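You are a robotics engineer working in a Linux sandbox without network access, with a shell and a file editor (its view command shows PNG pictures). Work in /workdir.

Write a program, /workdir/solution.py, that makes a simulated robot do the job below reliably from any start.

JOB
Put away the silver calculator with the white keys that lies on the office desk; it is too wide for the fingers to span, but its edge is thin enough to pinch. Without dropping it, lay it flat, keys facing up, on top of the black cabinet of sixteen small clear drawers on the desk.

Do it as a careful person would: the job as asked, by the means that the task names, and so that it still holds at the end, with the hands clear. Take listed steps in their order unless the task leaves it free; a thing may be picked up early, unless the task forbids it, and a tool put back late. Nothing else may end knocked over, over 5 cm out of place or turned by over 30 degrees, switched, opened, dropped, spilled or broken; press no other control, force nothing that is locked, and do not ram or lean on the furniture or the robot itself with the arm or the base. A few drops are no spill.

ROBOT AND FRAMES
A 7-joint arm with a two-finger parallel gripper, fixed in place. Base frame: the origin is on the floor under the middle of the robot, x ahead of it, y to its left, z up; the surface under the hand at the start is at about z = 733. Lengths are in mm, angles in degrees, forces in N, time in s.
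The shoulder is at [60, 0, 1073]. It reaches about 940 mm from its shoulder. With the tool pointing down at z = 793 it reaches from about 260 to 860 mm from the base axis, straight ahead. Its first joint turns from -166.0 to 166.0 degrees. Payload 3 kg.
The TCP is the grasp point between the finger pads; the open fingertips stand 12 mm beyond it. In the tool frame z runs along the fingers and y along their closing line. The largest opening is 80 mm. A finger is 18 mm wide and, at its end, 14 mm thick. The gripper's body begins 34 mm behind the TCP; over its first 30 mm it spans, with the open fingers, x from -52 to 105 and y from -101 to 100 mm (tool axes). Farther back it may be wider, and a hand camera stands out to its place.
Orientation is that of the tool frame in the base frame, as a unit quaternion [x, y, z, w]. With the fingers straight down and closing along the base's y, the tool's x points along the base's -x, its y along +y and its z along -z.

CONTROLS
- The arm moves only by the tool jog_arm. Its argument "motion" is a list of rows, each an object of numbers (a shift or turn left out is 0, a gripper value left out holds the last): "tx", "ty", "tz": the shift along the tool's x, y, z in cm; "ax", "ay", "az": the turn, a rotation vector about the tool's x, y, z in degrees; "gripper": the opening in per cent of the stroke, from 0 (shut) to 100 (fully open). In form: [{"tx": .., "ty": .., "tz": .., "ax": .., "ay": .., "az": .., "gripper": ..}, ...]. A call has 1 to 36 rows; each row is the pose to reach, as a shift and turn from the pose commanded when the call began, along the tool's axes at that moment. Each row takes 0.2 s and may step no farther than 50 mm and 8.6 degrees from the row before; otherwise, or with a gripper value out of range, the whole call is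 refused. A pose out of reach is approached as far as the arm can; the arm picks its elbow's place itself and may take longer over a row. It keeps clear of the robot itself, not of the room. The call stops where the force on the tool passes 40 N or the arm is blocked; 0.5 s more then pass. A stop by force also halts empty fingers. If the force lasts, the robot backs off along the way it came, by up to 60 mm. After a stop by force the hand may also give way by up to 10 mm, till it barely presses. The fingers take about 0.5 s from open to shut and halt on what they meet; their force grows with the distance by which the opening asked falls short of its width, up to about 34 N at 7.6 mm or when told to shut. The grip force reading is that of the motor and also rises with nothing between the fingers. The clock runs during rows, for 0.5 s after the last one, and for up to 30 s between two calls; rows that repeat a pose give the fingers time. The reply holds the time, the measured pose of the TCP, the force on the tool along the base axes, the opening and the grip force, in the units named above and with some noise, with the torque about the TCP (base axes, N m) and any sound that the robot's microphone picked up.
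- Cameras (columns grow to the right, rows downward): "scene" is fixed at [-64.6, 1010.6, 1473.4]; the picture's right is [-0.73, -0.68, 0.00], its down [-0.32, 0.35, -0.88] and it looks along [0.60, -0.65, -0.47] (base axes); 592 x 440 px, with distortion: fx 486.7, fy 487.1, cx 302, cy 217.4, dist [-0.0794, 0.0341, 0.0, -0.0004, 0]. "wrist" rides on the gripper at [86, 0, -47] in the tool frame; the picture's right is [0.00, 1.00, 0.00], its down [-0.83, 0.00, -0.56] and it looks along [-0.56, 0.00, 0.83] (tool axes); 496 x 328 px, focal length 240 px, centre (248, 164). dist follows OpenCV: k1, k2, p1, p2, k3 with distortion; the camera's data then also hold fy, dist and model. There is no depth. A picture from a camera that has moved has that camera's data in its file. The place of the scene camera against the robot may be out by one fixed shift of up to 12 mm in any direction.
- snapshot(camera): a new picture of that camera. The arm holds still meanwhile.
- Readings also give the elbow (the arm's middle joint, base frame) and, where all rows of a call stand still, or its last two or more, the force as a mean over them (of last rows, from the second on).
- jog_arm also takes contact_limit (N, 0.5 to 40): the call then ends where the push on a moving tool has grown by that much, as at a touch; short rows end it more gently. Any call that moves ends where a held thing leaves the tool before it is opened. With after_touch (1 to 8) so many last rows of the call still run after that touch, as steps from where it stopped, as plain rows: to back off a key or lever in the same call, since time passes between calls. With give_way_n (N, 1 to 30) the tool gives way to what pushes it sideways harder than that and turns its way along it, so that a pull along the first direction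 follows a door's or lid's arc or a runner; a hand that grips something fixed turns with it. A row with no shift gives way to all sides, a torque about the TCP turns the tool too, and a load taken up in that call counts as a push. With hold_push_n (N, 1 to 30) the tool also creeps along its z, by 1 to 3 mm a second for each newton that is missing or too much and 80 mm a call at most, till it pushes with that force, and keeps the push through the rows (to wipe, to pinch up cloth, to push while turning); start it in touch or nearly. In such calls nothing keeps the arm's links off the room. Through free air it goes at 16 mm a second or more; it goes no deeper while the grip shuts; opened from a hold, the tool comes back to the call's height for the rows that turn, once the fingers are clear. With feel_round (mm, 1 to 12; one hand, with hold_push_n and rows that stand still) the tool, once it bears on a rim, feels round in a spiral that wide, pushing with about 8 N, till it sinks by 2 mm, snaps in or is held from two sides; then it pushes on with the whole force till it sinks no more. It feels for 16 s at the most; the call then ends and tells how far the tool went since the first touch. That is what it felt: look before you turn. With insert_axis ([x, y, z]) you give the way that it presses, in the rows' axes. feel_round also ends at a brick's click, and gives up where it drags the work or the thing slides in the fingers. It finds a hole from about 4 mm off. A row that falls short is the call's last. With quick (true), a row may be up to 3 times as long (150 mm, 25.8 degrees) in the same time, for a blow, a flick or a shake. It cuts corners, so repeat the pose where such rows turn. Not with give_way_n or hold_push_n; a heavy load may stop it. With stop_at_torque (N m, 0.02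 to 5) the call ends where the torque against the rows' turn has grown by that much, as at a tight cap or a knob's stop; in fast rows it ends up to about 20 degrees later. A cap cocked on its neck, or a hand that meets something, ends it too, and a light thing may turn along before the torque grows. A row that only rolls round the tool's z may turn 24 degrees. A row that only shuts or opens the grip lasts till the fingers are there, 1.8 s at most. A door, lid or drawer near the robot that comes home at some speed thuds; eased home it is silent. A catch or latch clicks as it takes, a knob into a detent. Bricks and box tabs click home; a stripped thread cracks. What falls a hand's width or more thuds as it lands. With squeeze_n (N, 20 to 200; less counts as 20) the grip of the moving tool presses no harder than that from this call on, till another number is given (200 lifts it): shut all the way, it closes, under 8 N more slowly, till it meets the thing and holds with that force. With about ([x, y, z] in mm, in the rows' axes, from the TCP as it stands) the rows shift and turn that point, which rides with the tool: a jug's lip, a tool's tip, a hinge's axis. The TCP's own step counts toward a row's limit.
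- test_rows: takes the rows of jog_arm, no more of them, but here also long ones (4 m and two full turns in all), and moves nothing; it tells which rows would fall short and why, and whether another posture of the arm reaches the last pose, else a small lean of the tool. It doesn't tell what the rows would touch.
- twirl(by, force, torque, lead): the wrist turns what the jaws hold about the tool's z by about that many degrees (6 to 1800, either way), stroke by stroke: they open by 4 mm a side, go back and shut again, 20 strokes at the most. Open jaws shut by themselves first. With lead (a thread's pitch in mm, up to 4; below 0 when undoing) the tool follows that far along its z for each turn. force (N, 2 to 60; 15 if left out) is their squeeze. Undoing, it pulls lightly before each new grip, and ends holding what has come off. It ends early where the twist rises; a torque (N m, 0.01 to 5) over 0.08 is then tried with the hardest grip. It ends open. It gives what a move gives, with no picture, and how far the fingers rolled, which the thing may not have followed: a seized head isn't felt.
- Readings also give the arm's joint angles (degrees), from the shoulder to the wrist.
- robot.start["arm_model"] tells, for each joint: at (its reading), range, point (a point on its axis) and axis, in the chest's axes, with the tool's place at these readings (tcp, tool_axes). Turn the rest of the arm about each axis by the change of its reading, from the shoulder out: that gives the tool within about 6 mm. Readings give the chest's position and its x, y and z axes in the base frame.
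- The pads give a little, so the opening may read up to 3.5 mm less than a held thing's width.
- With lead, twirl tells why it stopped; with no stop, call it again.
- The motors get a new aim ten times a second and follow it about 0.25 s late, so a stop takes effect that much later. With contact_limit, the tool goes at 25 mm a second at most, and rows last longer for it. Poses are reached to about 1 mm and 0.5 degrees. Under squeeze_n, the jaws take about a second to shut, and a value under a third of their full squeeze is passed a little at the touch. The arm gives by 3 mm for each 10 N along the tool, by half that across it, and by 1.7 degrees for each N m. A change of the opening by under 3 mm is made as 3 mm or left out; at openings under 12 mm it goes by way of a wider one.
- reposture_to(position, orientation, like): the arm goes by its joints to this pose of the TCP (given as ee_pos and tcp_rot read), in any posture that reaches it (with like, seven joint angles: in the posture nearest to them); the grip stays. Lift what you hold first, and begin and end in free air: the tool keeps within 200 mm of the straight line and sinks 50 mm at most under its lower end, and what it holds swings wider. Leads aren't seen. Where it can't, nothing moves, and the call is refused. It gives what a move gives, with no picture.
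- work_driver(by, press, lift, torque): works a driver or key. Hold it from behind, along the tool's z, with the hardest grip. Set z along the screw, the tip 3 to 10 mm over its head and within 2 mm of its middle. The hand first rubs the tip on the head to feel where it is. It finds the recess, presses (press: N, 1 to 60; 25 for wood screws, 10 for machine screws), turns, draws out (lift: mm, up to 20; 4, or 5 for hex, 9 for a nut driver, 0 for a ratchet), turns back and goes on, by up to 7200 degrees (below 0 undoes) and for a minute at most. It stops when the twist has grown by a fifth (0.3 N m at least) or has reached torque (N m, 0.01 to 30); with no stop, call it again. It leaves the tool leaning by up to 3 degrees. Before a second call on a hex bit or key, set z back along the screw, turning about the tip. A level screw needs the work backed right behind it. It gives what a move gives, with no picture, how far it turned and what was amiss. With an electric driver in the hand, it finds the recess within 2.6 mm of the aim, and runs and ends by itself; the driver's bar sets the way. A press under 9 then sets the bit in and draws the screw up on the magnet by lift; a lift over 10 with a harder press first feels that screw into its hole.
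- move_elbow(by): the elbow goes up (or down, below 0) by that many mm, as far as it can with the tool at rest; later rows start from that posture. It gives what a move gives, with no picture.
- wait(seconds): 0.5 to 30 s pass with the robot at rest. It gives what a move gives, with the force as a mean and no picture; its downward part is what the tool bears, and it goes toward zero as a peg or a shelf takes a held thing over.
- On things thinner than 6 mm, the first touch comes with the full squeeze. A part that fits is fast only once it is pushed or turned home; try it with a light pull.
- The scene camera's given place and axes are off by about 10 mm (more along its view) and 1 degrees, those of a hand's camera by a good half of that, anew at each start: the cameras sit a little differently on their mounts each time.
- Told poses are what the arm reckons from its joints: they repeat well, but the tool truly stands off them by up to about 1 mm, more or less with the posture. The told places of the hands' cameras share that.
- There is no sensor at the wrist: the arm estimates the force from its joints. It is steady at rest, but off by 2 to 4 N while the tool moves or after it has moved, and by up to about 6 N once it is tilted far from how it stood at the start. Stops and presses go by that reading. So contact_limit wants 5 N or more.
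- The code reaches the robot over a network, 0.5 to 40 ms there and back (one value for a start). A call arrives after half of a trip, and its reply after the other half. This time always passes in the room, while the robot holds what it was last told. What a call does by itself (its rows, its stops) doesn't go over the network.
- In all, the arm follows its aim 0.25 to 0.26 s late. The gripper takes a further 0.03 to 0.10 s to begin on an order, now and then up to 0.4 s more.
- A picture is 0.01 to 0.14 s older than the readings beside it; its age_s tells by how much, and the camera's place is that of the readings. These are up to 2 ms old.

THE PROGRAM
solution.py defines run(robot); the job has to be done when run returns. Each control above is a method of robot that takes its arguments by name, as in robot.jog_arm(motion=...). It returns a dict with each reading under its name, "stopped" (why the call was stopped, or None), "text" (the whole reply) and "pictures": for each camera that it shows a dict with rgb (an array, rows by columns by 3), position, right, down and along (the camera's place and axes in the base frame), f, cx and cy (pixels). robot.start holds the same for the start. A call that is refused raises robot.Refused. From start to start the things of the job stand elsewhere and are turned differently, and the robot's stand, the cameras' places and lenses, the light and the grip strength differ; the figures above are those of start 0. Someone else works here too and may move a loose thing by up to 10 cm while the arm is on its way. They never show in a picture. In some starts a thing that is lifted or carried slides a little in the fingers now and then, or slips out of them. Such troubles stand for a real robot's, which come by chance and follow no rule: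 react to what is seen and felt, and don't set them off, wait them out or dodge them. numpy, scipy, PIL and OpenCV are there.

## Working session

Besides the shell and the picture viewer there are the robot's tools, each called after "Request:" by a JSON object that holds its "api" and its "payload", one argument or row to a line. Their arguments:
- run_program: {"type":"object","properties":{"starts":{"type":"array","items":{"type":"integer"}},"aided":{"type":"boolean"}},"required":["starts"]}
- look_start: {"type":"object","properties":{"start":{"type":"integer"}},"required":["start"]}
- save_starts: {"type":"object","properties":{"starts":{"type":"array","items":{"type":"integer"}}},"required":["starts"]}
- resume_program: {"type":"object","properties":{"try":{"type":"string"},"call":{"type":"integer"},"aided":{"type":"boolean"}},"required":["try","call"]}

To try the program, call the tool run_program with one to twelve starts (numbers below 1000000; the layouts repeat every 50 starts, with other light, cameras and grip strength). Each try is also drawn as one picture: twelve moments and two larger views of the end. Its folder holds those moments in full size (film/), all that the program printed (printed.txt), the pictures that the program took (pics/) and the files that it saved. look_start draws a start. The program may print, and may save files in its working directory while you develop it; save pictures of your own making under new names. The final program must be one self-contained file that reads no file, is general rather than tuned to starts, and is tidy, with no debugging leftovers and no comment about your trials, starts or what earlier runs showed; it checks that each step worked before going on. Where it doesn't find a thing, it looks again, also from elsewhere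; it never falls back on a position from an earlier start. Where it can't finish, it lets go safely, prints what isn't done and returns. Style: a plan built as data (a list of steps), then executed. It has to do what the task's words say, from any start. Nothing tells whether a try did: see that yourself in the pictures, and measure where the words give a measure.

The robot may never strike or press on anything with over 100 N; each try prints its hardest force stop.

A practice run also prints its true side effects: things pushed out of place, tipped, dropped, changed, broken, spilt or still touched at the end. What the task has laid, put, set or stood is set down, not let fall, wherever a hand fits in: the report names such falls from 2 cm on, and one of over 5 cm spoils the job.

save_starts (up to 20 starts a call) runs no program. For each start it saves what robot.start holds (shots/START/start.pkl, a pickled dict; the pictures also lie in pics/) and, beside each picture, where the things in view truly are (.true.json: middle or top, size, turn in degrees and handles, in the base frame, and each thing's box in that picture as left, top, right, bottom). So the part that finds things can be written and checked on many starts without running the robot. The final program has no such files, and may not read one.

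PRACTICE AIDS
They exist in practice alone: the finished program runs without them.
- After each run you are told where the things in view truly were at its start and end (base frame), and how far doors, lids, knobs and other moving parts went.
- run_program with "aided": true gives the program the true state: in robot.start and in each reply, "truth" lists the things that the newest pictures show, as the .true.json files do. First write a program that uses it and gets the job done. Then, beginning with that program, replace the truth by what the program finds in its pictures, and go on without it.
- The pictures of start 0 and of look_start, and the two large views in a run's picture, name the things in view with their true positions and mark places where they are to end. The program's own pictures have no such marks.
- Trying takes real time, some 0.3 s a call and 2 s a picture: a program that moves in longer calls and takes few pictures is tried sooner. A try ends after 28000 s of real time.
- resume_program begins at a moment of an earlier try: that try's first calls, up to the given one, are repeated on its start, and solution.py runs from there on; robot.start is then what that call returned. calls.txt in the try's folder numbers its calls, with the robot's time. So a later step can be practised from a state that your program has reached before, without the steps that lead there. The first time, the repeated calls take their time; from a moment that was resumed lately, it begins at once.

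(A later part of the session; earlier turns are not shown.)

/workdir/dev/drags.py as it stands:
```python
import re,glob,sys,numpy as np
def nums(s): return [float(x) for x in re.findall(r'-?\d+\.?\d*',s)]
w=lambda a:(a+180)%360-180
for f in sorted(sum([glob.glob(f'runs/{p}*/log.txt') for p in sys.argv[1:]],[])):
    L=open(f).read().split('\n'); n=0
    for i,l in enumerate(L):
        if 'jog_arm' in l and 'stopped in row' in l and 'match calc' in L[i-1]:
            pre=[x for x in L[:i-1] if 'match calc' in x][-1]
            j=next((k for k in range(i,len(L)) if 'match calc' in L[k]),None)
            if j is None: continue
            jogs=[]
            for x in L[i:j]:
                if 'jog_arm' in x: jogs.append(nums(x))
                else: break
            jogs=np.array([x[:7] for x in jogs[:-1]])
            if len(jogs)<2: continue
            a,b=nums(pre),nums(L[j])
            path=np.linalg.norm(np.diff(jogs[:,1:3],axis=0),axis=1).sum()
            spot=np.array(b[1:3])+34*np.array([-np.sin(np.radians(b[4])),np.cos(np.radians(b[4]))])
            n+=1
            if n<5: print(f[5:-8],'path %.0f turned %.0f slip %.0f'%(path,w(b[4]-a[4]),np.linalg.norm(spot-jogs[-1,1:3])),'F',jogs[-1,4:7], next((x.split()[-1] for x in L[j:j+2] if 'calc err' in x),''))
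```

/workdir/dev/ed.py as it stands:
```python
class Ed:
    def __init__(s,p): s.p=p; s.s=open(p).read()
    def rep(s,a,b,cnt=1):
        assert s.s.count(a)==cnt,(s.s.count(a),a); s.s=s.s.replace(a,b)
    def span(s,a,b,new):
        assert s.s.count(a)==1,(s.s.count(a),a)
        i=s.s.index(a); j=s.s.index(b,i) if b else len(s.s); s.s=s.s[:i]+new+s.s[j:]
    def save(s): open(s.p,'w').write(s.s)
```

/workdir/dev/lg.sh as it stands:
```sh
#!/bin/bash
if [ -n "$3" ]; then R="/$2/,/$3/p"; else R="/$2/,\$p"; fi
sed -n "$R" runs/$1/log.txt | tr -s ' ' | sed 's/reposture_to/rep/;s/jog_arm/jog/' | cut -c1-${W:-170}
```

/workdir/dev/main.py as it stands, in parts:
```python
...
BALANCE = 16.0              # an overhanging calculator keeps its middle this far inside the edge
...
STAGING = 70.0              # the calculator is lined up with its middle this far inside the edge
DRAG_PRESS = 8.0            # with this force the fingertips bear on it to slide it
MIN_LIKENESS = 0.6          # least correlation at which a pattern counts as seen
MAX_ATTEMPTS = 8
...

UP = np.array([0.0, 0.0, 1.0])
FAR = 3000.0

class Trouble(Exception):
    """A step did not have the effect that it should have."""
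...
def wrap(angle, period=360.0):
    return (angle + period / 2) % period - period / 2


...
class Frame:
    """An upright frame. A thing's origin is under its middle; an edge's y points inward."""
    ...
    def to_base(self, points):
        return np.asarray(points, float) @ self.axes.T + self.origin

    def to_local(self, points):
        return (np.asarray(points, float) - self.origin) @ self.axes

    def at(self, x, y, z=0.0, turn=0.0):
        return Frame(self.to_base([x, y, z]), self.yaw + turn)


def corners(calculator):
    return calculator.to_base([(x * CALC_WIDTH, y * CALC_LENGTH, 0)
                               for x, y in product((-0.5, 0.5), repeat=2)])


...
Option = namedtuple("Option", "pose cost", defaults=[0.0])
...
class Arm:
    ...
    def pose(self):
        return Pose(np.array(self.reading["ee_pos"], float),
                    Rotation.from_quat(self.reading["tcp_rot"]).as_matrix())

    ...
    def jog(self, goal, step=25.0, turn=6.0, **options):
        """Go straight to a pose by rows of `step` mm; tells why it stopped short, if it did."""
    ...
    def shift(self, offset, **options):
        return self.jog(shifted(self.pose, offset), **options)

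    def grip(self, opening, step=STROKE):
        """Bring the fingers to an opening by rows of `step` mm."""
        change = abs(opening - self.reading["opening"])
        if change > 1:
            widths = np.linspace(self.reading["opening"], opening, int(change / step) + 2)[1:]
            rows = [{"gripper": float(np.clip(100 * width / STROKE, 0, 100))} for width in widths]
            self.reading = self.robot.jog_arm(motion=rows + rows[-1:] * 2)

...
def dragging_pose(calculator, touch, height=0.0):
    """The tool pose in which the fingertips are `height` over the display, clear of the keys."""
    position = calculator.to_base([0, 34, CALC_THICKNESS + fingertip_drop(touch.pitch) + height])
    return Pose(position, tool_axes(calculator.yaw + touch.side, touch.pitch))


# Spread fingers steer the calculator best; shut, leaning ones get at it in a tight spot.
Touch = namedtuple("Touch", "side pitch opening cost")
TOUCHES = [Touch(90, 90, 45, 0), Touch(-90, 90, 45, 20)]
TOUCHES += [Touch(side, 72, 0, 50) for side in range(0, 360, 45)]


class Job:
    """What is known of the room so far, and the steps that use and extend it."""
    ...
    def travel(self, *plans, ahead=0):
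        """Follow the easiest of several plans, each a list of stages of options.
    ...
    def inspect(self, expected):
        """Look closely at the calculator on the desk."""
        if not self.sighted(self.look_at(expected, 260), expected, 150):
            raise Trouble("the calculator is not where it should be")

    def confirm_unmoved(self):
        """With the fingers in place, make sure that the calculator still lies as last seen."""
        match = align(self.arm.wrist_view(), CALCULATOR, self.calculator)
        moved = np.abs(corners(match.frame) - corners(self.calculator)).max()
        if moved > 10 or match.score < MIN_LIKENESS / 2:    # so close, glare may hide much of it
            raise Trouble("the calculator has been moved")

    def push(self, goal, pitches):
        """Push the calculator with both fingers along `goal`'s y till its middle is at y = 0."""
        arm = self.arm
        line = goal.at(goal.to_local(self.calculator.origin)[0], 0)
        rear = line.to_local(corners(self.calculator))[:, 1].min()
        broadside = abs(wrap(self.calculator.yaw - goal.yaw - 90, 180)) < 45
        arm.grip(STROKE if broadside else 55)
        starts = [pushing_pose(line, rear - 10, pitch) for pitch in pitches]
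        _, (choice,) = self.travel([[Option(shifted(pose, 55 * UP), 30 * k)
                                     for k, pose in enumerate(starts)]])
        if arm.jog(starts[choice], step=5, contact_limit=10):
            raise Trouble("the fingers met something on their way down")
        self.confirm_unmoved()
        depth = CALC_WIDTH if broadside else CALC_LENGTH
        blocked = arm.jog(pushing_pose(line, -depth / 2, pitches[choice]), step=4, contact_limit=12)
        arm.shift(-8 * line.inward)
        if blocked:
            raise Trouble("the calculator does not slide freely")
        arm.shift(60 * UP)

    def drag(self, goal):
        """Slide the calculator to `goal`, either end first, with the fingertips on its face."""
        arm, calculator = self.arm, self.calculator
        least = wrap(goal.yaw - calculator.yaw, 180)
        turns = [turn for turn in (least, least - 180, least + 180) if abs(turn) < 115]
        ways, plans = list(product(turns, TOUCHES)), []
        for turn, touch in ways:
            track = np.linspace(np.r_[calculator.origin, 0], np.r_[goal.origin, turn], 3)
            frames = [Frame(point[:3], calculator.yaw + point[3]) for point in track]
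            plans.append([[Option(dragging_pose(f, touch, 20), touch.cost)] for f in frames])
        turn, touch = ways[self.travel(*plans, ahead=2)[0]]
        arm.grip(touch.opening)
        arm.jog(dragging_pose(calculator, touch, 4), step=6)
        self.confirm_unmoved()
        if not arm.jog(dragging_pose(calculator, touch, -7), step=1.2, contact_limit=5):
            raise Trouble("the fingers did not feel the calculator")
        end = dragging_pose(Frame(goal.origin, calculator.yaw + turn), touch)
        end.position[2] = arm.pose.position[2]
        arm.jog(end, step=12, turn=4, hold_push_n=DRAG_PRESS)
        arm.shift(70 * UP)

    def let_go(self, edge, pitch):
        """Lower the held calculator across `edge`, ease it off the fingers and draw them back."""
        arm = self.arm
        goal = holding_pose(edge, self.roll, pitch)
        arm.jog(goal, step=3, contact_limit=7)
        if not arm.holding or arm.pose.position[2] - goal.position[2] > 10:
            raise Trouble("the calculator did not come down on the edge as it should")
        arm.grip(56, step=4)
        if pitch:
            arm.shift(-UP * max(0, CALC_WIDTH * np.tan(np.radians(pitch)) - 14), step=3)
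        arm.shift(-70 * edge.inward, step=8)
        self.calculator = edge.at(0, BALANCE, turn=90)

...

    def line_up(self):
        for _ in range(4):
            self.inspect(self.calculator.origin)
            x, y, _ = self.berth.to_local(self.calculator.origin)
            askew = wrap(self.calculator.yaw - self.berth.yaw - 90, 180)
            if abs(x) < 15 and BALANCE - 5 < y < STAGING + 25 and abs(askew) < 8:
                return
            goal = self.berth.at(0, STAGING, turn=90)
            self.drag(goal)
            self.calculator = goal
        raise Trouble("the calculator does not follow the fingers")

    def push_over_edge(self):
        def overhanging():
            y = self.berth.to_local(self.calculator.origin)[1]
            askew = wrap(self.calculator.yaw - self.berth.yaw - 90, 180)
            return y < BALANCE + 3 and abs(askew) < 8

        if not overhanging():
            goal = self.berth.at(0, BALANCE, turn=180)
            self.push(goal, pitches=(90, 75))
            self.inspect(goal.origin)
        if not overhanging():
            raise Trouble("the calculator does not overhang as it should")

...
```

```bash
cd /workdir && cp dev/main.py dev/main_v4.py && cat > /tmp/e.py <<'E'
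import sys; sys.path.insert(0,'dev')
from ed import Ed
e=Ed('dev/main.py')
e.rep('''DRAG_PRESS = 8.0            # with this force the fingertips bear on it to slide it
''','''RUN_UP = 120.0              # or this much farther inside, where it needs room to turn
RUN_PER_DEGREE = 1.6        # it follows a turn of the fingers only while it slides
DRAG_PRESS = 12.0           # with this force the fingertips bear on it to slide it
''')
e.rep('''UP = np.array([0.0, 0.0, 1.0])
''','''# Spread fingers steer the calculator best; shut, leaning ones get at it in a tight spot.
Touch = namedtuple("Touch", "side pitch opening cost")
TOUCHES = [Touch(90, 90, 52, 0), Touch(-90, 90, 52, 20)]
TOUCHES += [Touch(side, 72, 0, 50) for side in range(0, 360, 45)]

UP = np.array([0.0, 0.0, 1.0])
''')
e.rep('''# Spread fingers steer the calculator best; shut, leaning ones get at it in a tight spot.
Touch = namedtuple("Touch", "side pitch opening cost")
TOUCHES = [Touch(90, 90, 45, 0), Touch(-90, 90, 45, 20)]
TOUCHES += [Touch(side, 72, 0, 50) for side in range(0, 360, 45)]


''','')
e.rep('''        line = goal.at(goal.to_local(self.calculator.origin)[0], 0)
        rear = line.to_local(corners(self.calculator))[:, 1].min()
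''','''        (x, rear, _), (x_next, _, _) = sorted(goal.to_local(corners(self.calculator)),
                                              key=lambda corner: corner[1])[:2]
        line = goal.at((x + x_next) / 2, 0)
''')
e.span('''    def drag(self, goal):''','''    def let_go(''','''    def drag(self, goal):
        """Slide the calculator to `goal` with the fingertips on its face."""
        arm, calculator = self.arm, self.calculator
        midway = Frame((calculator.origin + goal.origin) / 2, (calculator.yaw + goal.yaw) / 2)
        plans = [[[Option(dragging_pose(frame, touch, 20), touch.cost)]
                  for frame in (calculator, midway, goal)] for touch in TOUCHES]
        touch = TOUCHES[self.travel(*plans, ahead=2)[0]]
        arm.grip(touch.opening)
        arm.jog(dragging_pose(calculator, touch, 4), step=6)
        self.confirm_unmoved()
        if not arm.jog(dragging_pose(calculator, touch, -7), step=1.2, contact_limit=5):
            raise Trouble("the fingers did not feel the calculator")
        end = dragging_pose(goal, touch)
        end.position[2] = arm.pose.position[2]
        arm.jog(end, step=10, turn=4, hold_push_n=DRAG_PRESS)
        arm.shift(70 * UP)
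        self.inspect(goal.origin)

    def nudge(self, goal):
        """Push the calculator from one side toward `goal`, which turns it a little too."""
        turn = np.clip(goal.yaw - self.calculator.yaw, -16, 16)
        ends = [self.calculator.at(0, 0, turn=turn + side).at(0, run)
                for side, run in product((0, 90, 180, 270), range(20, 160, 10))]
        end = min(ends, key=lambda end: np.linalg.norm(end.origin - goal.origin) + sum(
            10 * max(0, 50 - edge.to_local(end.origin)[1]) for edge in (self.front, self.end)))
        self.push(end, pitches=(90, 75))
        self.inspect(end.origin)

''')
e.span('''    def line_up(self):''','''    def push_over_edge''','''    def line_up(self):
        """Drag the calculator, to and fro if it has far to turn; push it where dragging fails."""
        self.inspect(self.calculator.origin)
        for slide in [self.drag] * 3 + [self.nudge] * 10:
            x, y, _ = self.berth.to_local(self.calculator.origin)
            askew = wrap(self.calculator.yaw - self.berth.yaw - 90, 180)
            if abs(x) < 15 and BALANCE - 5 < y < STAGING + RUN_UP + 25 and abs(askew) < 8:
                return
            depth = STAGING
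            if np.hypot(x, y - depth) < RUN_PER_DEGREE * abs(askew) and y < STAGING + RUN_UP / 2:
                depth += RUN_UP
            most = np.hypot(x, y - depth) / RUN_PER_DEGREE
            slide(Frame(self.berth.to_base([0, depth, 0]),
                        self.calculator.yaw - np.clip(askew, -most, most)))
        raise Trouble("the calculator does not follow the fingers")

''')
e.save()
E
python3 /tmp/e.py && cat dev/main.py dev/wrap.py > solution.py && python3 -c "import solution"
```

```text
(no output)
```

Request:
{"api": "run_program", "payload": {
  "starts": [23,26,73,28,29,30],
  "aided": true
}}

```text
start 23: the program ran to its end; ended at 154 s after 89 calls; force stops 0; side effects: none; picture: runs/015_start23/film.png
truly, at the start (base frame, mm): calculator middle [435.0, 67.0, 738.0], turned -164.0 degrees; spares cabinet top top [706.0, 549.0, 1028.0], turned -48.0 degrees; spare knob middle [705.0, 482.0, 970.0], turned -71.0 degrees
truly, at the end (base frame, mm): calculator middle [757.0, 486.0, 1038.0], turned 40.0 degrees; spares cabinet top top [706.0, 549.0, 1028.0], turned -48.0 degrees; spare knob middle [705.0, 482.0, 970.0], turned -71.0 degrees; top third spares cabinet drawer middle [735.0, 509.0, 976.0], slid to 0.0 (shut 0.0, open 125.0); top right spares cabinet drawer middle [800.0, 438.0, 976.0], slid to 0.0 (shut 0.0, open 125.0); top second spares cabinet drawer middle [670.0, 581.0, 976.0], slid to 0.0 (shut 0.0, open 125.0); second third spares cabinet drawer middle [735.0, 509.0, 903.0], slid to 0.0 (shut 0.0, open 125.0); second right spares cabinet drawer middle [800.0, 438.0, 903.0], slid to 0.0 (shut 0.0, open 125.0); second second spares cabinet drawer middle [670.0, 581.0, 903.0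], slid to 0.0 (shut 0.0, open 125.0); top left spares cabinet drawer middle [604.0, 653.0, 976.0], slid to 0.0 (shut 0.0, open 125.0); third third spares cabinet drawer middle [735.0, 509.0, 830.0], slid to 0.0 (shut 0.0, open 125.0); third right spares cabinet drawer middle [800.0, 438.0, 830.0], slid to 0.0 (shut 0.0, open 125.0); second left spares cabinet drawer middle [604.0, 653.0, 903.0], slid to 0.0 (shut 0.0, open 125.0); third second spares cabinet drawer middle [670.0, 581.0, 830.0], slid to 0.0 (shut 0.0, open 125.0); third left spares cabinet drawer middle [604.0, 653.0, 830.0], slid to 0.0 (shut 0.0, open 125.0); bottom third spares cabinet drawer middle [735.0, 509.0, 757.0], slid to 0.0 (shut 0.0, open 125.0)
truly, parts that move: top third spares cabinet drawer slides from 0 (shut) to 125 (open) mm: 0 at the start, 0 to 0 on the way, 0 at the end; top right spares cabinet drawer slides from 0 (shut) to 125 (open) mm: 0 at the start, 0 to 0 on the way, 0 at the end; top second spares cabinet drawer slides from 0 (shut) to 125 (open) mm: 0 at the start, 0 to 0 on the way, 0 at the end; bill lamp switch turns from -25 (shut) to 25 (open) degrees: -25 at the start, -25 to -25 on the way, -25 at the end; second third spares cabinet drawer slides from 0 (shut) to 125 (open) mm: 0 at the start, 0 to 0 on the way, 0 at the end; second right spares cabinet drawer slides from 0 (shut) to 125 (open) mm: 0 at the start, 0 to 0 on the way, 0 at the end; second second spares cabinet drawer slides from 0 (shut) to 125 (open) mm: 0 at the start, 0 to 0 on the way, 0 at the end; top left spares cabinet drawer slides from 0 (shut) to 125 (open) mm: 0 at the start, 0 to 0 on the way, 0 at the end
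Could not line the calculator up with the edge: the calculator has been moved
The calculator lies flat, keys up, on top of the cabinet.

start 26: the program ran to its end; ended at 128 s after 77 calls; force stops 0; side effects: none; picture: runs/015_start26/film.png
truly, at the start (base frame, mm): calculator middle [513.0, 393.0, 744.0], turned -150.0 degrees; spares cabinet top top [781.0, 507.0, 1034.0], turned -91.0 degrees
truly, at the end (base frame, mm): calculator middle [776.0, 429.0, 1044.0], turned 179.0 degrees; spares cabinet top top [781.0, 507.0, 1034.0], turned -91.0 degrees; spare knob middle [734.0, 460.0, 977.0], turned -115.0 degrees; top third spares cabinet drawer middle [775.0, 458.0, 982.0], slid to 0.0 (shut 0.0, open 125.0); top right spares cabinet drawer middle [772.0, 362.0, 982.0], slid to 0.0 (shut 0.0, open 125.0); spare knob middle [777.0, 458.0, 977.0], turned -59.0 degrees; top second spares cabinet drawer middle [777.0, 555.0, 982.0], slid to 0.0 (shut 0.0, open 125.0); second third spares cabinet drawer middle [775.0, 458.0, 909.0], slid to 0.0 (shut 0.0, open 125.0); rubber foot middle [752.0, 362.0, 900.0], turned -60.0 degrees; second right spares cabinet drawer middle [772.0, 362.0, 909.0], slid to 0.0 (shut 0.0, open 125.0); second second spares cabinet drawer middle [777.0, 555.0, 909.0], slid to 0.0 (shut 0.0, open 125.0); top left spares cabinet drawer middle [780.0, 652.0, 982.0], slid to 0.0 (shut 0.0, open 125.0); third third spares cabinet drawer middle [775.0, 458.0, 836.0], slid to 0.0 (shut 0.0, open 125.0); hose fitting middle [738.0, 653.0, 906.0], turned -30.0 degrees; third right spares cabinet drawer middle [772.0, 362.0, 836.0], slid to 0.0 (shut 0.0, open 125.0); second left spares cabinet drawer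 middle [780.0, 652.0, 909.0], slid to 0.0 (shut 0.0, open 125.0)
truly, parts that move: bill lamp switch turns from -25 (shut) to 25 (open) degrees: -25 at the start, -25 to -25 on the way, -25 at the end; top third spares cabinet drawer slides from 0 (shut) to 125 (open) mm: 0 at the start, 0 to 0 on the way, 0 at the end; top second spares cabinet drawer slides from 0 (shut) to 125 (open) mm: 0 at the start, 0 to 0 on the way, 0 at the end; top right spares cabinet drawer slides from 0 (shut) to 125 (open) mm: 0 at the start, 0 to 0 on the way, 0 at the end; second third spares cabinet drawer slides from 0 (shut) to 125 (open) mm: 0 at the start, 0 to 0 on the way, 0 at the end; second second spares cabinet drawer slides from 0 (shut) to 125 (open) mm: 0 at the start, 0 to 0 on the way, 0 at the end; top left spares cabinet drawer slides from 0 (shut) to 125 (open) mm: 0 at the start, 0 to 0 on the way, 0 at the end; third right spares cabinet drawer slides from 0 (shut) to 125 (open) mm: 0 at the start, 0 to 0 on the way, 0 at the end
The calculator lies flat, keys up, on top of the cabinet.

start 73: the program ran to its end; ended at 166 s after 92 calls; force stops 0; side effects: none; picture: runs/015_start73/film.png
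truly, at the start (base frame, mm): calculator middle [435.0, 67.0, 744.0], turned -164.0 degrees; spares cabinet top top [706.0, 549.0, 1034.0], turned -48.0 degrees
truly, at the end (base frame, mm): calculator middle [760.0, 490.0, 1044.0], turned 42.0 degrees; spares cabinet top top [706.0, 549.0, 1034.0], turned -48.0 degrees; spare knob middle [705.0, 482.0, 976.0], turned -71.0 degrees; top third spares cabinet drawer middle [735.0, 510.0, 982.0], slid to 0.0 (shut 0.0, open 125.0); top right spares cabinet drawer middle [800.0, 438.0, 982.0], slid to 0.0 (shut 0.0, open 125.0); top second spares cabinet drawer middle [670.0, 581.0, 982.0], slid to 0.0 (shut 0.0, open 125.0); second third spares cabinet drawer middle [735.0, 510.0, 909.0], slid to 0.0 (shut 0.0, open 125.0); second right spares cabinet drawer middle [800.0, 438.0, 909.0], slid to 0.0 (shut 0.0, open 125.0); second second spares cabinet drawer middle [670.0, 581.0, 909.0], slid to 0.0 (shut 0.0, open 125.0); top left spares cabinet drawer middle [604.0, 653.0, 982.0], slid to 0.0 (shut 0.0, open 125.0); third third spares cabinet drawer middle [735.0, 510.0, 836.0], slid to 0.0 (shut 0.0, open 125.0); hose fitting middle [573.0, 624.0, 905.0], turned 14.0 degrees; third right spares cabinet drawer middle [800.0, 438.0, 836.0], slid to 0.0 (shut 0.0, open 125.0); second left spares cabinet drawer middle [604.0, 653.0, 909.0], slid to 0.0 (shut 0.0, open 125.0); star nozzle middle [639.0, 554.0, 826.0], turned 6.0 degrees; third second spares cabinet drawer middle [670.0, 581.0, 836.0], slid to 0.0 (shut 0.0, open 125.0)
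truly, parts that move: top third spares cabinet drawer slides from 0 (shut) to 125 (open) mm: 0 at the start, 0 to 0 on the way, 0 at the end; top right spares cabinet drawer slides from 0 (shut) to 125 (open) mm: 0 at the start, 0 to 0 on the way, 0 at the end; top second spares cabinet drawer slides from 0 (shut) to 125 (open) mm: 0 at the start, 0 to 0 on the way, 0 at the end; bill lamp switch turns from -25 (shut) to 25 (open) degrees: -25 at the start, -25 to -25 on the way, -25 at the end; second third spares cabinet drawer slides from 0 (shut) to 125 (open) mm: 0 at the start, 0 to 0 on the way, 0 at the end; second right spares cabinet drawer slides from 0 (shut) to 125 (open) mm: 0 at the start, 0 to 0 on the way, 0 at the end; second second spares cabinet drawer slides from 0 (shut) to 125 (open) mm: 0 at the start, 0 to 0 on the way, 0 at the end; top left spares cabinet drawer slides from 0 (shut) to 125 (open) mm: 0 at the start, 0 to 0 on the way, 0 at the end
The calculator lies flat, keys up, on top of the cabinet.

start 28: the program ran to its end; ended at 127 s after 78 calls; force stops 0; side effects: none; picture: runs/015_start28/film.png
truly, at the start (base frame, mm): calculator middle [203.0, 508.0, 740.0], turned -48.0 degrees; spares cabinet top top [117.0, 880.0, 1030.0], turned -4.0 degrees
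truly, at the end (base frame, mm): calculator middle [196.0, 874.0, 1040.0], turned -94.0 degrees; spares cabinet top top [117.0, 880.0, 1030.0], turned -4.0 degrees; top third spares cabinet drawer middle [165.0, 871.0, 977.0], slid to 0.0 (shut 0.0, open 125.0); top right spares cabinet drawer middle [262.0, 864.0, 977.0], slid to 0.0 (shut 0.0, open 125.0); top second spares cabinet drawer middle [69.0, 879.0, 977.0], slid to 0.0 (shut 0.0, open 125.0); second third spares cabinet drawer middle [165.0, 871.0, 904.0], slid to 0.0 (shut 0.0, open 125.0); second right spares cabinet drawer middle [262.0, 864.0, 904.0], slid to 0.0 (shut 0.0, open 125.0); second second spares cabinet drawer middle [69.0, 879.0, 904.0], slid to 0.0 (shut 0.0, open 125.0); top left spares cabinet drawer middle [-28.0, 886.0, 977.0], slid to 0.0 (shut 0.0, open 125.0); third third spares cabinet drawer middle [165.0, 871.0, 831.0], slid to 0.0 (shut 0.0, open 125.0); third right spares cabinet drawer middle [262.0, 864.0, 831.0], slid to 0.0 (shut 0.0, open 125.0); second left spares cabinet drawer middle [-28.0, 886.0, 904.0], slid to 0.0 (shut 0.0, open 125.0); third second spares cabinet drawer middle [69.0, 879.0, 831.0], slid to 0.0 (shut 0.0, open 125.0); third left spares cabinet drawer middle [-28.0, 886.0, 831.0], slid to 0.0 (shut 0.0, open 125.0); bottom third spares cabinet drawer middle [165.0, 871.0, 758.0], slid to 0.0 (shut 0.0, open 125.0); bottom right spares cabinet drawer middle [262.0, 864.0, 758.0], slid to 0.0 (shut 0.0, open 125.0)
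truly, parts that move: top third spares cabinet drawer slides from 0 (shut) to 125 (open) mm: 0 at the start, 0 to 0 on the way, 0 at the end; top right spares cabinet drawer slides from 0 (shut) to 125 (open) mm: 0 at the start, 0 to 0 on the way, 0 at the end; top second spares cabinet drawer slides from 0 (shut) to 125 (open) mm: 0 at the start, 0 to 0 on the way, 0 at the end; second third spares cabinet drawer slides from 0 (shut) to 125 (open) mm: 0 at the start, 0 to 0 on the way, 0 at the end; second right spares cabinet drawer slides from 0 (shut) to 125 (open) mm: 0 at the start, 0 to 0 on the way, 0 at the end; second second spares cabinet drawer slides from 0 (shut) to 125 (open) mm: 0 at the start, 0 to 0 on the way, 0 at the end; top left spares cabinet drawer slides from 0 (shut) to 125 (open) mm: 0 at the start, 0 to 0 on the way, 0 at the end; third third spares cabinet drawer slides from 0 (shut) to 125 (open) mm: 0 at the start, 0 to 0 on the way, 0 at the end
The calculator lies flat, keys up, on top of the cabinet.

start 29: the program ran to its end; ended at 138 s after 82 calls; force stops 0; side effects: none; picture: runs/015_start29/film.png
truly, at the start (base frame, mm): calculator middle [97.0, 492.0, 733.0], turned -148.0 degrees; spares cabinet top top [133.0, 881.0, 1023.0], turned -2.0 degrees
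truly, at the end (base frame, mm): calculator middle [213.0, 876.0, 1033.0], turned 87.0 degrees; spares cabinet top top [133.0, 881.0, 1023.0], turned -2.0 degrees; top third spares cabinet drawer middle [181.0, 874.0, 971.0], slid to 0.0 (shut 0.0, open 125.0); top right spares cabinet drawer middle [278.0, 870.0, 971.0], slid to 0.0 (shut 0.0, open 125.0); top second spares cabinet drawer middle [84.0, 878.0, 971.0], slid to 0.0 (shut 0.0, open 125.0); second third spares cabinet drawer middle [181.0, 874.0, 898.0], slid to 0.0 (shut 0.0, open 125.0); second right spares cabinet drawer middle [278.0, 870.0, 898.0], slid to 0.0 (shut 0.0, open 125.0); second second spares cabinet drawer middle [84.0, 878.0, 898.0], slid to 0.0 (shut 0.0, open 125.0); top left spares cabinet drawer middle [-13.0, 882.0, 971.0], slid to 0.0 (shut 0.0, open 125.0); third third spares cabinet drawer middle [181.0, 874.0, 825.0], slid to 0.0 (shut 0.0, open 125.0); third right spares cabinet drawer middle [278.0, 870.0, 825.0], slid to 0.0 (shut 0.0, open 125.0); second left spares cabinet drawer middle [-13.0, 882.0, 898.0], slid to 0.0 (shut 0.0, open 125.0); third second spares cabinet drawer middle [84.0, 878.0, 825.0], slid to 0.0 (shut 0.0, open 125.0); third left spares cabinet drawer middle [-13.0, 882.0, 825.0], slid to 0.0 (shut 0.0, open 125.0); bottom third spares cabinet drawer middle [181.0, 874.0, 752.0], slid to 0.0 (shut 0.0, open 125.0); bottom right spares cabinet drawer middle [278.0, 870.0, 752.0], slid to 0.0 (shut 0.0, open 125.0)
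truly, parts that move: bill lamp switch turns from -25 (shut) to 25 (open) degrees: -25 at the start, -25 to -25 on the way, -25 at the end; top third spares cabinet drawer slides from 0 (shut) to 125 (open) mm: 0 at the start, 0 to 0 on the way, 0 at the end; top right spares cabinet drawer slides from 0 (shut) to 125 (open) mm: 0 at the start, 0 to 0 on the way, 0 at the end; top second spares cabinet drawer slides from 0 (shut) to 125 (open) mm: 0 at the start, 0 to 0 on the way, 0 at the end; second third spares cabinet drawer slides from 0 (shut) to 125 (open) mm: 0 at the start, 0 to 0 on the way, 0 at the end; second right spares cabinet drawer slides from 0 (shut) to 125 (open) mm: 0 at the start, 0 to 0 on the way, 0 at the end; second second spares cabinet drawer slides from 0 (shut) to 125 (open) mm: 0 at the start, 0 to 0 on the way, 0 at the end; top left spares cabinet drawer slides from 0 (shut) to 125 (open) mm: 0 at the start, 0 to 0 on the way, 0 at the end
The calculator lies flat, keys up, on top of the cabinet.

start 30: the program ran to its end; ended at 128 s after 77 calls; force stops 0; side effects: none; picture: runs/015_start30/film.png
truly, at the start (base frame, mm): calculator middle [335.0, 419.0, 741.0], turned -5.0 degrees; spares cabinet top top [694.0, 574.0, 1031.0], turned -87.0 degrees; fire extinguisher middle [735.0, 55.0, 1311.0], turned -87.0 degrees; top right spares cabinet drawer middle [697.0, 429.0, 979.0], slid to 0.0 (shut 0.0, open 125.0); spare knob middle [651.0, 524.0, 974.0], turned -110.0 degrees; top third spares cabinet drawer middle [692.0, 526.0, 979.0], slid to 0.0 (shut 0.0, open 125.0)
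truly, at the end (base frame, mm): calculator middle [695.0, 574.0, 1041.0], turned 4.0 degrees; spares cabinet top top [694.0, 574.0, 1031.0], turned -87.0 degrees; spare knob middle [651.0, 524.0, 974.0], turned -110.0 degrees; top third spares cabinet drawer middle [692.0, 526.0, 979.0], slid to 0.0 (shut 0.0, open 125.0); top second spares cabinet drawer middle [687.0, 623.0, 979.0], slid to 0.0 (shut 0.0, open 125.0); top right spares cabinet drawer middle [697.0, 429.0, 979.0], slid to 0.0 (shut 0.0, open 125.0); top left spares cabinet drawer middle [681.0, 719.0, 979.0], slid to 0.0 (shut 0.0, open 125.0); second third spares cabinet drawer middle [692.0, 526.0, 906.0], slid to 0.0 (shut 0.0, open 125.0); second second spares cabinet drawer middle [687.0, 623.0, 906.0], slid to 0.0 (shut 0.0, open 125.0); hose fitting middle [639.0, 717.0, 903.0], turned -26.0 degrees; rubber foot middle [677.0, 428.0, 897.0], turned -56.0 degrees; second right spares cabinet drawer middle [697.0, 429.0, 906.0], slid to 0.0 (shut 0.0, open 125.0); second left spares cabinet drawer middle [681.0, 719.0, 906.0], slid to 0.0 (shut 0.0, open 125.0); star nozzle middle [646.0, 621.0, 824.0], turned -33.0 degrees; third third spares cabinet drawer middle [692.0, 526.0, 833.0], slid to 0.0 (shut 0.0, open 125.0); third second spares cabinet drawer middle [687.0, 623.0, 833.0], slid to 0.0 (shut 0.0, open 125.0)
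truly, parts that move: top right spares cabinet drawer slides from 0 (shut) to 125 (open) mm: 0 at the start, 0 to 0 on the way, 0 at the end; top third spares cabinet drawer slides from 0 (shut) to 125 (open) mm: 0 at the start, 0 to 0 on the way, 0 at the end; top second spares cabinet drawer slides from 0 (shut) to 125 (open) mm: 0 at the start, 0 to 0 on the way, 0 at the end; second third spares cabinet drawer slides from 0 (shut) to 125 (open) mm: 0 at the start, 0 to 0 on the way, 0 at the end; second second spares cabinet drawer slides from 0 (shut) to 125 (open) mm: 0 at the start, 0 to 0 on the way, 0 at the end; second right spares cabinet drawer slides from 0 (shut) to 125 (open) mm: 0 at the start, 0 to 0 on the way, 0 at the end; third right spares cabinet drawer slides from 0 (shut) to 125 (open) mm: 0 at the start, 0 to 0 on the way, 0 at the end; third third spares cabinet drawer slides from 0 (shut) to 125 (open) mm: 0 at the start, 0 to 0 on the way, 0 at the end
The calculator lies flat, keys up, on top of the cabinet.
```

```bash
cd /workdir && python3 dev/drags.py 015; W=140 dev/lg.sh 015_start73 '> line' '> pinch'
```

```text
015_start23 path 78 turned -57 slip 2 F [-0.2  1.  16.1] -175
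015_start26 path 55 turned 50 slip 1 F [-0.6  3.1 10.7] -8
015_start28 path 157 turned 38 slip 6 F [-1.2  4.5  9.8] -5
015_start29 path 233 turned -35 slip 1 F [-2.3  3.3 10.7] 180
015_start30 path 201 turned 9 slip 1 F [ 4.6  0.2 12.1] 91
015_start73 path 134 turned -55 slip 4 F [ 0.6 -2.6  6.5] 
015_start73 path 117 turned -10 slip 1 F [-3.9  5.5 22.3] 180
> line the calculator up with the edge
 rep 44.3 [437.0, 65.9, 912.9] F [-0.7, -0.5, 0.7] op 79.9 0.0 q [-32 -3 42 144 2 58 -2] 
 match calc 0.93 [434.8 67.2 734. ] -163.1
 rep 53.4 [444.6, 34.1, 786.2] F [0.8, 1.1, -0.4] op 79.9 0.0 q [ -60 37 62 144 -67 53 -183] 
 jog 55.0 [444.7, 34.4, 786.2] F [0.9, 1.1, -0.4] op 0.0 25.0 q [ -60 37 62 144 -67 54 -183] 
 jog 56.1 [444.2, 34.5, 770.1] F [-1.2, 0.5, 2.5] op 0.0 23.8 q [ -57 39 59 143 -70 53 -181] 
 match calc 0.52 [435.1 64.8 734. ] -158.4
 jog 59.2 [444.5, 35.0, 766.5] F [-0.9, 1.2, 1.2] op 0.0 24.6 q [ -56 40 58 143 -70 53 -181] stopped in row 7: the force on the tool changed
 jog 63.2 [342.5, 122.3, 766.1] F [0.6, -2.6, 6.5] op 0.0 23.9 q [ -55 36 59 156 -53 37 -122] 
 jog 64.4 [342.0, 121.4, 833.8] F [-0.6, 1.5, -0.8] op 0.0 24.7 q [ -77 32 85 159 -40 45 -129] 
 rep 68.9 [368.7, 145.1, 913.6] F [-1.4, -0.7, 1.4] op 0.0 24.2 q [-80 33 103 150 -34 65 27] 
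 match calc 0.94 [360. 147.3 734. ] 142.0
 rep 77.3 [338.7, 120.2, 786.9] F [-1.4, 0.6, 0.3] op 0.0 23.9 q [ -73 63 74 154 -73 66 -118] 
 jog 78.4 [339.4, 120.4, 769.3] F [-1.1, 2.3, -1.4] op 0.0 24.3 q [ -71 63 70 153 -75 64 -118] 
 match calc 0.56 [358.4 146.7 734. ] 146.4
 jog 81.1 [339.2, 120.6, 766.6] F [-1.2, 1.0, 0.7] op 0.0 24.1 q [ -70 63 70 153 -76 64 -118] stopped in row 5: the force on the tool change
 jog 84.0 [419.8, 35.7, 766.1] F [-3.9, 5.5, 22.3] op 0.0 24.4 q [ -77 62 69 143 -70 65 -126] 
 jog 85.3 [419.5, 33.8, 829.4] F [-0.7, 0.4, -0.1] op 0.0 24.5 q [ -84 59 80 145 -62 70 -129] 
 rep 89.8 [449.9, 56.0, 913.3] F [-0.1, 0.4, -0.2] op 0.0 24.0 q [-82 30 90 141 -31 66 25] 
 match calc 0.93 [444.9 57.5 734. ] 132.5
 calc err [-1.1 0.5 0. ] 0.5 true in cab [ 186.8 -527. 10. ] 180
> push it part way over the edge
 jog 93.3 [449.8, 56.0, 913.3] F [-0.2, 0.5, -0.3] op 79.9 0.0 q [-82 30 90 141 -31 66 24] 
 rep 96.1 [397.5, 108.2, 805.0] F [1.2, 0.6, -0.7] op 79.9 0.2 q [-76 50 75 156 -84 48 -61] 
 jog 98.8 [398.5, 108.1, 751.0] F [0.0, 0.8, -0.8] op 79.9 0.0 q [-67 55 63 151 -94 47 -55] 
 match calc 0.82 [443.6 57.2 734. ] 133.0
 jog 103.9 [442.2, 59.9, 750.5] F [0.6, 1.1, 0.9] op 79.9 0.0 q [-71 55 62 146 -90 46 -66] 
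 jog 104.7 [436.9, 66.4, 750.7] F [0.3, -2.7, -1.2] op 79.9 0.1 q [-70 55 62 147 -91 46 -64] 
 jog 105.8 [437.6, 65.4, 810.5] F [-0.2, 0.0, -0.2] op 79.9 0.1 q [-80 50 75 151 -80 48 -70] 
 rep 109.0 [485.5, 15.7, 912.9] F [0.4, -0.5, 0.0] op 79.9 0.1 q [-80 35 84 134 -35 69 27] 
 match calc 0.93 [481.5 16.9 734. ] 132.6
 calc err [-0.5 -0.1 0. ] 0.6 true in cab [ 240.6 -527.4 10. ] 180
> pinch its overhanging side
```

```bash
cd /workdir && sed -i 's/TOUCHES += \[Touch(side, 72, 0, 50) for side in range(0, 360, 45)\]/TOUCHES += [Touch(90 + turn, 72, 0, 50 + abs(turn) \/ 6) for turn in range(-180, 180, 45)]/' dev/main.py && grep -n "^TOUCHES" dev/main.py && cat dev/main.py dev/wrap.py | sed 's/\[self.drag\] \* 3 + //' > solution.py && python3 -c "import solution"
```

```text
37:TOUCHES = [Touch(90, 90, 52, 0), Touch(-90, 90, 52, 20)]
38:TOUCHES += [Touch(90 + turn, 72, 0, 50 + abs(turn) / 6) for turn in range(-180, 180, 45)]
```

Request:
{"api": "run_program", "payload": {
  "starts": [31,32,33,11],
  "aided": true
}}

```text
start 31: the program ran to its end; ended at 158 s after 93 calls; force stops 0; side effects: none; picture: runs/016_start31/film.png
truly, at the start (base frame, mm): calculator middle [56.0, 449.0, 738.0], turned 15.0 degrees; spares cabinet top top [-16.0, 856.0, 1028.0], turned 5.0 degrees; bill lamp switch middle [-247.0, 429.0, 874.0], turned to -25.0 degrees (shut -25.0, open 25.0); top left spares cabinet drawer middle [-161.0, 837.0, 976.0], slid to 0.0 (shut 0.0, open 125.0); top second spares cabinet drawer middle [-64.0, 846.0, 976.0], slid to 0.0 (shut 0.0, open 125.0); spare knob middle [36.0, 815.0, 971.0], turned -18.0 degrees
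truly, at the end (base frame, mm): calculator middle [62.0, 864.0, 1038.0], turned -84.0 degrees; spares cabinet top top [-16.0, 856.0, 1028.0], turned 5.0 degrees; top third spares cabinet drawer middle [32.0, 855.0, 976.0], slid to 0.0 (shut 0.0, open 125.0); top right spares cabinet drawer middle [129.0, 865.0, 976.0], slid to 0.0 (shut 0.0, open 125.0); top second spares cabinet drawer middle [-64.0, 846.0, 976.0], slid to 0.0 (shut 0.0, open 125.0); second third spares cabinet drawer middle [32.0, 855.0, 903.0], slid to 0.0 (shut 0.0, open 125.0); second right spares cabinet drawer middle [129.0, 865.0, 903.0], slid to 0.0 (shut 0.0, open 125.0); second second spares cabinet drawer middle [-64.0, 846.0, 903.0], slid to 0.0 (shut 0.0, open 125.0); top left spares cabinet drawer middle [-161.0, 837.0, 976.0], slid to 0.0 (shut 0.0, open 125.0); third third spares cabinet drawer middle [32.0, 855.0, 830.0], slid to 0.0 (shut 0.0, open 125.0); third right spares cabinet drawer middle [129.0, 865.0, 830.0], slid to 0.0 (shut 0.0, open 125.0); second left spares cabinet drawer middle [-161.0, 837.0, 903.0], slid to 0.0 (shut 0.0, open 125.0); third second spares cabinet drawer middle [-64.0, 846.0, 830.0], slid to 0.0 (shut 0.0, open 125.0); third left spares cabinet drawer middle [-161.0, 837.0, 830.0], slid to 0.0 (shut 0.0, open 125.0); bottom third spares cabinet drawer middle [32.0, 855.0, 757.0], slid to 0.0 (shut 0.0, open 125.0); bottom right spares cabinet drawer middle [129.0, 865.0, 757.0], slid to 0.0 (shut 0.0, open 125.0)
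truly, parts that move: bill lamp switch turns from -25 (shut) to 25 (open) degrees: -25 at the start, -25 to -25 on the way, -25 at the end; top left spares cabinet drawer slides from 0 (shut) to 125 (open) mm: 0 at the start, 0 to 0 on the way, 0 at the end; top second spares cabinet drawer slides from 0 (shut) to 125 (open) mm: 0 at the start, 0 to 0 on the way, 0 at the end; top third spares cabinet drawer slides from 0 (shut) to 125 (open) mm: 0 at the start, 0 to 0 on the way, 0 at the end; top right spares cabinet drawer slides from 0 (shut) to 125 (open) mm: 0 at the start, 0 to 0 on the way, 0 at the end; second third spares cabinet drawer slides from 0 (shut) to 125 (open) mm: 0 at the start, 0 to 0 on the way, 0 at the end; second right spares cabinet drawer slides from 0 (shut) to 125 (open) mm: 0 at the start, 0 to 0 on the way, 0 at the end; second second spares cabinet drawer slides from 0 (shut) to 125 (open) mm: 0 at the start, 0 to 0 on the way, 0 at the end
The calculator lies flat, keys up, on top of the cabinet.

start 32: the program ran to its end; ended at 225 s after 131 calls; force stops 0; side effects: none; picture: runs/016_start32/film.png
truly, at the start (base frame, mm): calculator middle [557.0, 227.0, 738.0], turned 56.0 degrees; spares cabinet top top [700.0, 598.0, 1028.0], turned -46.0 degrees
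truly, at the end (base frame, mm): calculator middle [755.0, 540.0, 1038.0], turned 44.0 degrees; spares cabinet top top [700.0, 598.0, 1028.0], turned -46.0 degrees; top third spares cabinet drawer middle [730.0, 560.0, 976.0], slid to 0.0 (shut 0.0, open 125.0); top right spares cabinet drawer middle [798.0, 491.0, 976.0], slid to 0.0 (shut 0.0, open 125.0); top second spares cabinet drawer middle [662.0, 630.0, 976.0], slid to 0.0 (shut 0.0, open 125.0); second third spares cabinet drawer middle [730.0, 560.0, 903.0], slid to 0.0 (shut 0.0, open 125.0); second right spares cabinet drawer middle [798.0, 491.0, 903.0], slid to 0.0 (shut 0.0, open 125.0); second second spares cabinet drawer middle [662.0, 630.0, 903.0], slid to 0.0 (shut 0.0, open 125.0); top left spares cabinet drawer middle [594.0, 699.0, 976.0], slid to 0.0 (shut 0.0, open 125.0); third third spares cabinet drawer middle [730.0, 560.0, 830.0], slid to 0.0 (shut 0.0, open 125.0); third right spares cabinet drawer middle [798.0, 491.0, 830.0], slid to 0.0 (shut 0.0, open 125.0); second left spares cabinet drawer middle [594.0, 699.0, 903.0], slid to 0.0 (shut 0.0, open 125.0); third second spares cabinet drawer middle [662.0, 630.0, 830.0], slid to 0.0 (shut 0.0, open 125.0); third left spares cabinet drawer middle [594.0, 699.0, 830.0], slid to 0.0 (shut 0.0, open 125.0); bottom third spares cabinet drawer middle [730.0, 560.0, 757.0], slid to 0.0 (shut 0.0, open 125.0); bottom right spares cabinet drawer middle [798.0, 491.0, 757.0], slid to 0.0 (shut 0.0, open 125.0)
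truly, parts that move: top third spares cabinet drawer slides from 0 (shut) to 125 (open) mm: 0 at the start, 0 to 0 on the way, 0 at the end; top right spares cabinet drawer slides from 0 (shut) to 125 (open) mm: 0 at the start, 0 to 0 on the way, 0 at the end; top second spares cabinet drawer slides from 0 (shut) to 125 (open) mm: 0 at the start, 0 to 0 on the way, 0 at the end; second third spares cabinet drawer slides from 0 (shut) to 125 (open) mm: 0 at the start, 0 to 0 on the way, 0 at the end; second right spares cabinet drawer slides from 0 (shut) to 125 (open) mm: 0 at the start, 0 to 0 on the way, 0 at the end; second second spares cabinet drawer slides from 0 (shut) to 125 (open) mm: 0 at the start, 0 to 0 on the way, 0 at the end; third right spares cabinet drawer slides from 0 (shut) to 125 (open) mm: 0 at the start, 0 to 0 on the way, 0 at the end; third third spares cabinet drawer slides from 0 (shut) to 125 (open) mm: 0 at the start, 0 to 0 on the way, 0 at the end
The calculator lies flat, keys up, on top of the cabinet.

start 33: the program ran to its end; ended at 177 s after 103 calls; force stops 0; side effects: none; picture: runs/016_start33/film.png
truly, at the start (base frame, mm): calculator middle [35.0, 393.0, 743.0], turned 152.0 degrees; spares cabinet top top [127.0, 872.0, 1034.0], turned -5.0 degrees
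truly, at the end (base frame, mm): calculator middle [208.0, 864.0, 1043.0], turned 85.0 degrees; spares cabinet top top [127.0, 872.0, 1034.0], turned -5.0 degrees; top third spares cabinet drawer middle [175.0, 863.0, 981.0], slid to 0.0 (shut 0.0, open 125.0); top right spares cabinet drawer middle [272.0, 855.0, 981.0], slid to 0.0 (shut 0.0, open 125.0); top second spares cabinet drawer middle [78.0, 871.0, 981.0], slid to 0.0 (shut 0.0, open 125.0); second third spares cabinet drawer middle [175.0, 863.0, 908.0], slid to 0.0 (shut 0.0, open 125.0); second right spares cabinet drawer middle [272.0, 855.0, 908.0], slid to 0.0 (shut 0.0, open 125.0); second second spares cabinet drawer middle [78.0, 871.0, 908.0], slid to 0.0 (shut 0.0, open 125.0); top left spares cabinet drawer middle [-18.0, 879.0, 981.0], slid to 0.0 (shut 0.0, open 125.0); third third spares cabinet drawer middle [175.0, 863.0, 835.0], slid to 0.0 (shut 0.0, open 125.0); third right spares cabinet drawer middle [272.0, 855.0, 835.0], slid to 0.0 (shut 0.0, open 125.0); second left spares cabinet drawer middle [-18.0, 879.0, 908.0], slid to 0.0 (shut 0.0, open 125.0); third second spares cabinet drawer middle [78.0, 871.0, 835.0], slid to 0.0 (shut 0.0, open 125.0); third left spares cabinet drawer middle [-18.0, 879.0, 835.0], slid to 0.0 (shut 0.0, open 125.0); bottom third spares cabinet drawer middle [175.0, 863.0, 762.0], slid to 0.0 (shut 0.0, open 125.0); bottom right spares cabinet drawer middle [272.0, 855.0, 762.0], slid to 0.0 (shut 0.0, open 125.0)
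truly, parts that move: bill lamp switch turns from -25 (shut) to 25 (open) degrees: -25 at the start, -25 to -25 on the way, -25 at the end; top third spares cabinet drawer slides from 0 (shut) to 125 (open) mm: 0 at the start, 0 to 0 on the way, 0 at the end; top right spares cabinet drawer slides from 0 (shut) to 125 (open) mm: 0 at the start, 0 to 0 on the way, 0 at the end; top second spares cabinet drawer slides from 0 (shut) to 125 (open) mm: 0 at the start, 0 to 0 on the way, 0 at the end; second third spares cabinet drawer slides from 0 (shut) to 125 (open) mm: 0 at the start, 0 to 0 on the way, 0 at the end; second right spares cabinet drawer slides from 0 (shut) to 125 (open) mm: 0 at the start, 0 to 0 on the way, 0 at the end; second second spares cabinet drawer slides from 0 (shut) to 125 (open) mm: 0 at the start, 0 to 0 on the way, 0 at the end; top left spares cabinet drawer slides from 0 (shut) to 125 (open) mm: 0 at the start, 0 to 0 on the way, 0 at the end
The calculator lies flat, keys up, on top of the cabinet.

start 11: the program ran to its end; ended at 225 s after 135 calls; force stops 0; side effects: none; picture: runs/016_start11/film.png
truly, at the start (base frame, mm): calculator middle [118.0, 561.0, 731.0], turned -57.0 degrees; spares cabinet top top [519.0, 564.0, 1021.0], turned -84.0 degrees; fire extinguisher middle [581.0, 47.0, 1300.0], turned -84.0 degrees; top right spares cabinet drawer middle [528.0, 418.0, 969.0], slid to 0.0 (shut 0.0, open 125.0); top third spares cabinet drawer middle [518.0, 515.0, 969.0], slid to 0.0 (shut 0.0, open 125.0); spare knob middle [478.0, 511.0, 964.0], turned -108.0 degrees; second right spares cabinet drawer middle [528.0, 418.0, 896.0], slid to 0.0 (shut 0.0, open 125.0); second third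 spares cabinet drawer middle [518.0, 515.0, 896.0], slid to 0.0 (shut 0.0, open 125.0)
truly, at the end (base frame, mm): calculator middle [519.0, 563.0, 1031.0], turned 7.0 degrees; spares cabinet top top [519.0, 564.0, 1021.0], turned -84.0 degrees; spare knob middle [478.0, 511.0, 964.0], turned -108.0 degrees; top third spares cabinet drawer middle [518.0, 515.0, 969.0], slid to 0.0 (shut 0.0, open 125.0); top second spares cabinet drawer middle [509.0, 611.0, 969.0], slid to 0.0 (shut 0.0, open 125.0); top right spares cabinet drawer middle [528.0, 418.0, 969.0], slid to 0.0 (shut 0.0, open 125.0); top left spares cabinet drawer middle [499.0, 708.0, 969.0], slid to 0.0 (shut 0.0, open 125.0); second third spares cabinet drawer middle [518.0, 515.0, 896.0], slid to 0.0 (shut 0.0, open 125.0); second second spares cabinet drawer middle [509.0, 611.0, 896.0], slid to 0.0 (shut 0.0, open 125.0); hose fitting middle [457.0, 703.0, 893.0], turned -23.0 degrees; second right spares cabinet drawer middle [528.0, 418.0, 896.0], slid to 0.0 (shut 0.0, open 125.0); second left spares cabinet drawer middle [499.0, 708.0, 896.0], slid to 0.0 (shut 0.0, open 125.0); star nozzle middle [468.0, 608.0, 814.0], turned -31.0 degrees; third third spares cabinet drawer middle [518.0, 515.0, 823.0], slid to 0.0 (shut 0.0, open 125.0); third second spares cabinet drawer middle [509.0, 611.0, 823.0], slid to 0.0 (shut 0.0, open 125.0); third right spares cabinet drawer middle [528.0, 418.0, 823.0], slid to 0.0 (shut 0.0, open 125.0)
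truly, parts that move: top right spares cabinet drawer slides from 0 (shut) to 125 (open) mm: 0 at the start, 0 to 0 on the way, 0 at the end; top third spares cabinet drawer slides from 0 (shut) to 125 (open) mm: 0 at the start, 0 to 0 on the way, 0 at the end; second right spares cabinet drawer slides from 0 (shut) to 125 (open) mm: 0 at the start, 0 to 0 on the way, 0 at the end; second third spares cabinet drawer slides from 0 (shut) to 125 (open) mm: 0 at the start, 0 to 0 on the way, 0 at the end; bill lamp switch turns from -25 (shut) to 25 (open) degrees: -25 at the start, -25 to -25 on the way, -25 at the end; top second spares cabinet drawer slides from 0 (shut) to 125 (open) mm: 0 at the start, 0 to 0 on the way, 0 at the end; second second spares cabinet drawer slides from 0 (shut) to 125 (open) mm: 0 at the start, 0 to 0 on the way, 0 at the end; top office desk drawer slides from 0 (shut) to 525 (open) mm: 0 at the start, 0 to 0 on the way, 0 at the end
Could not line the calculator up with the edge: the fingers met something on their way down
The calculator lies flat, keys up, on top of the cabinet.
```

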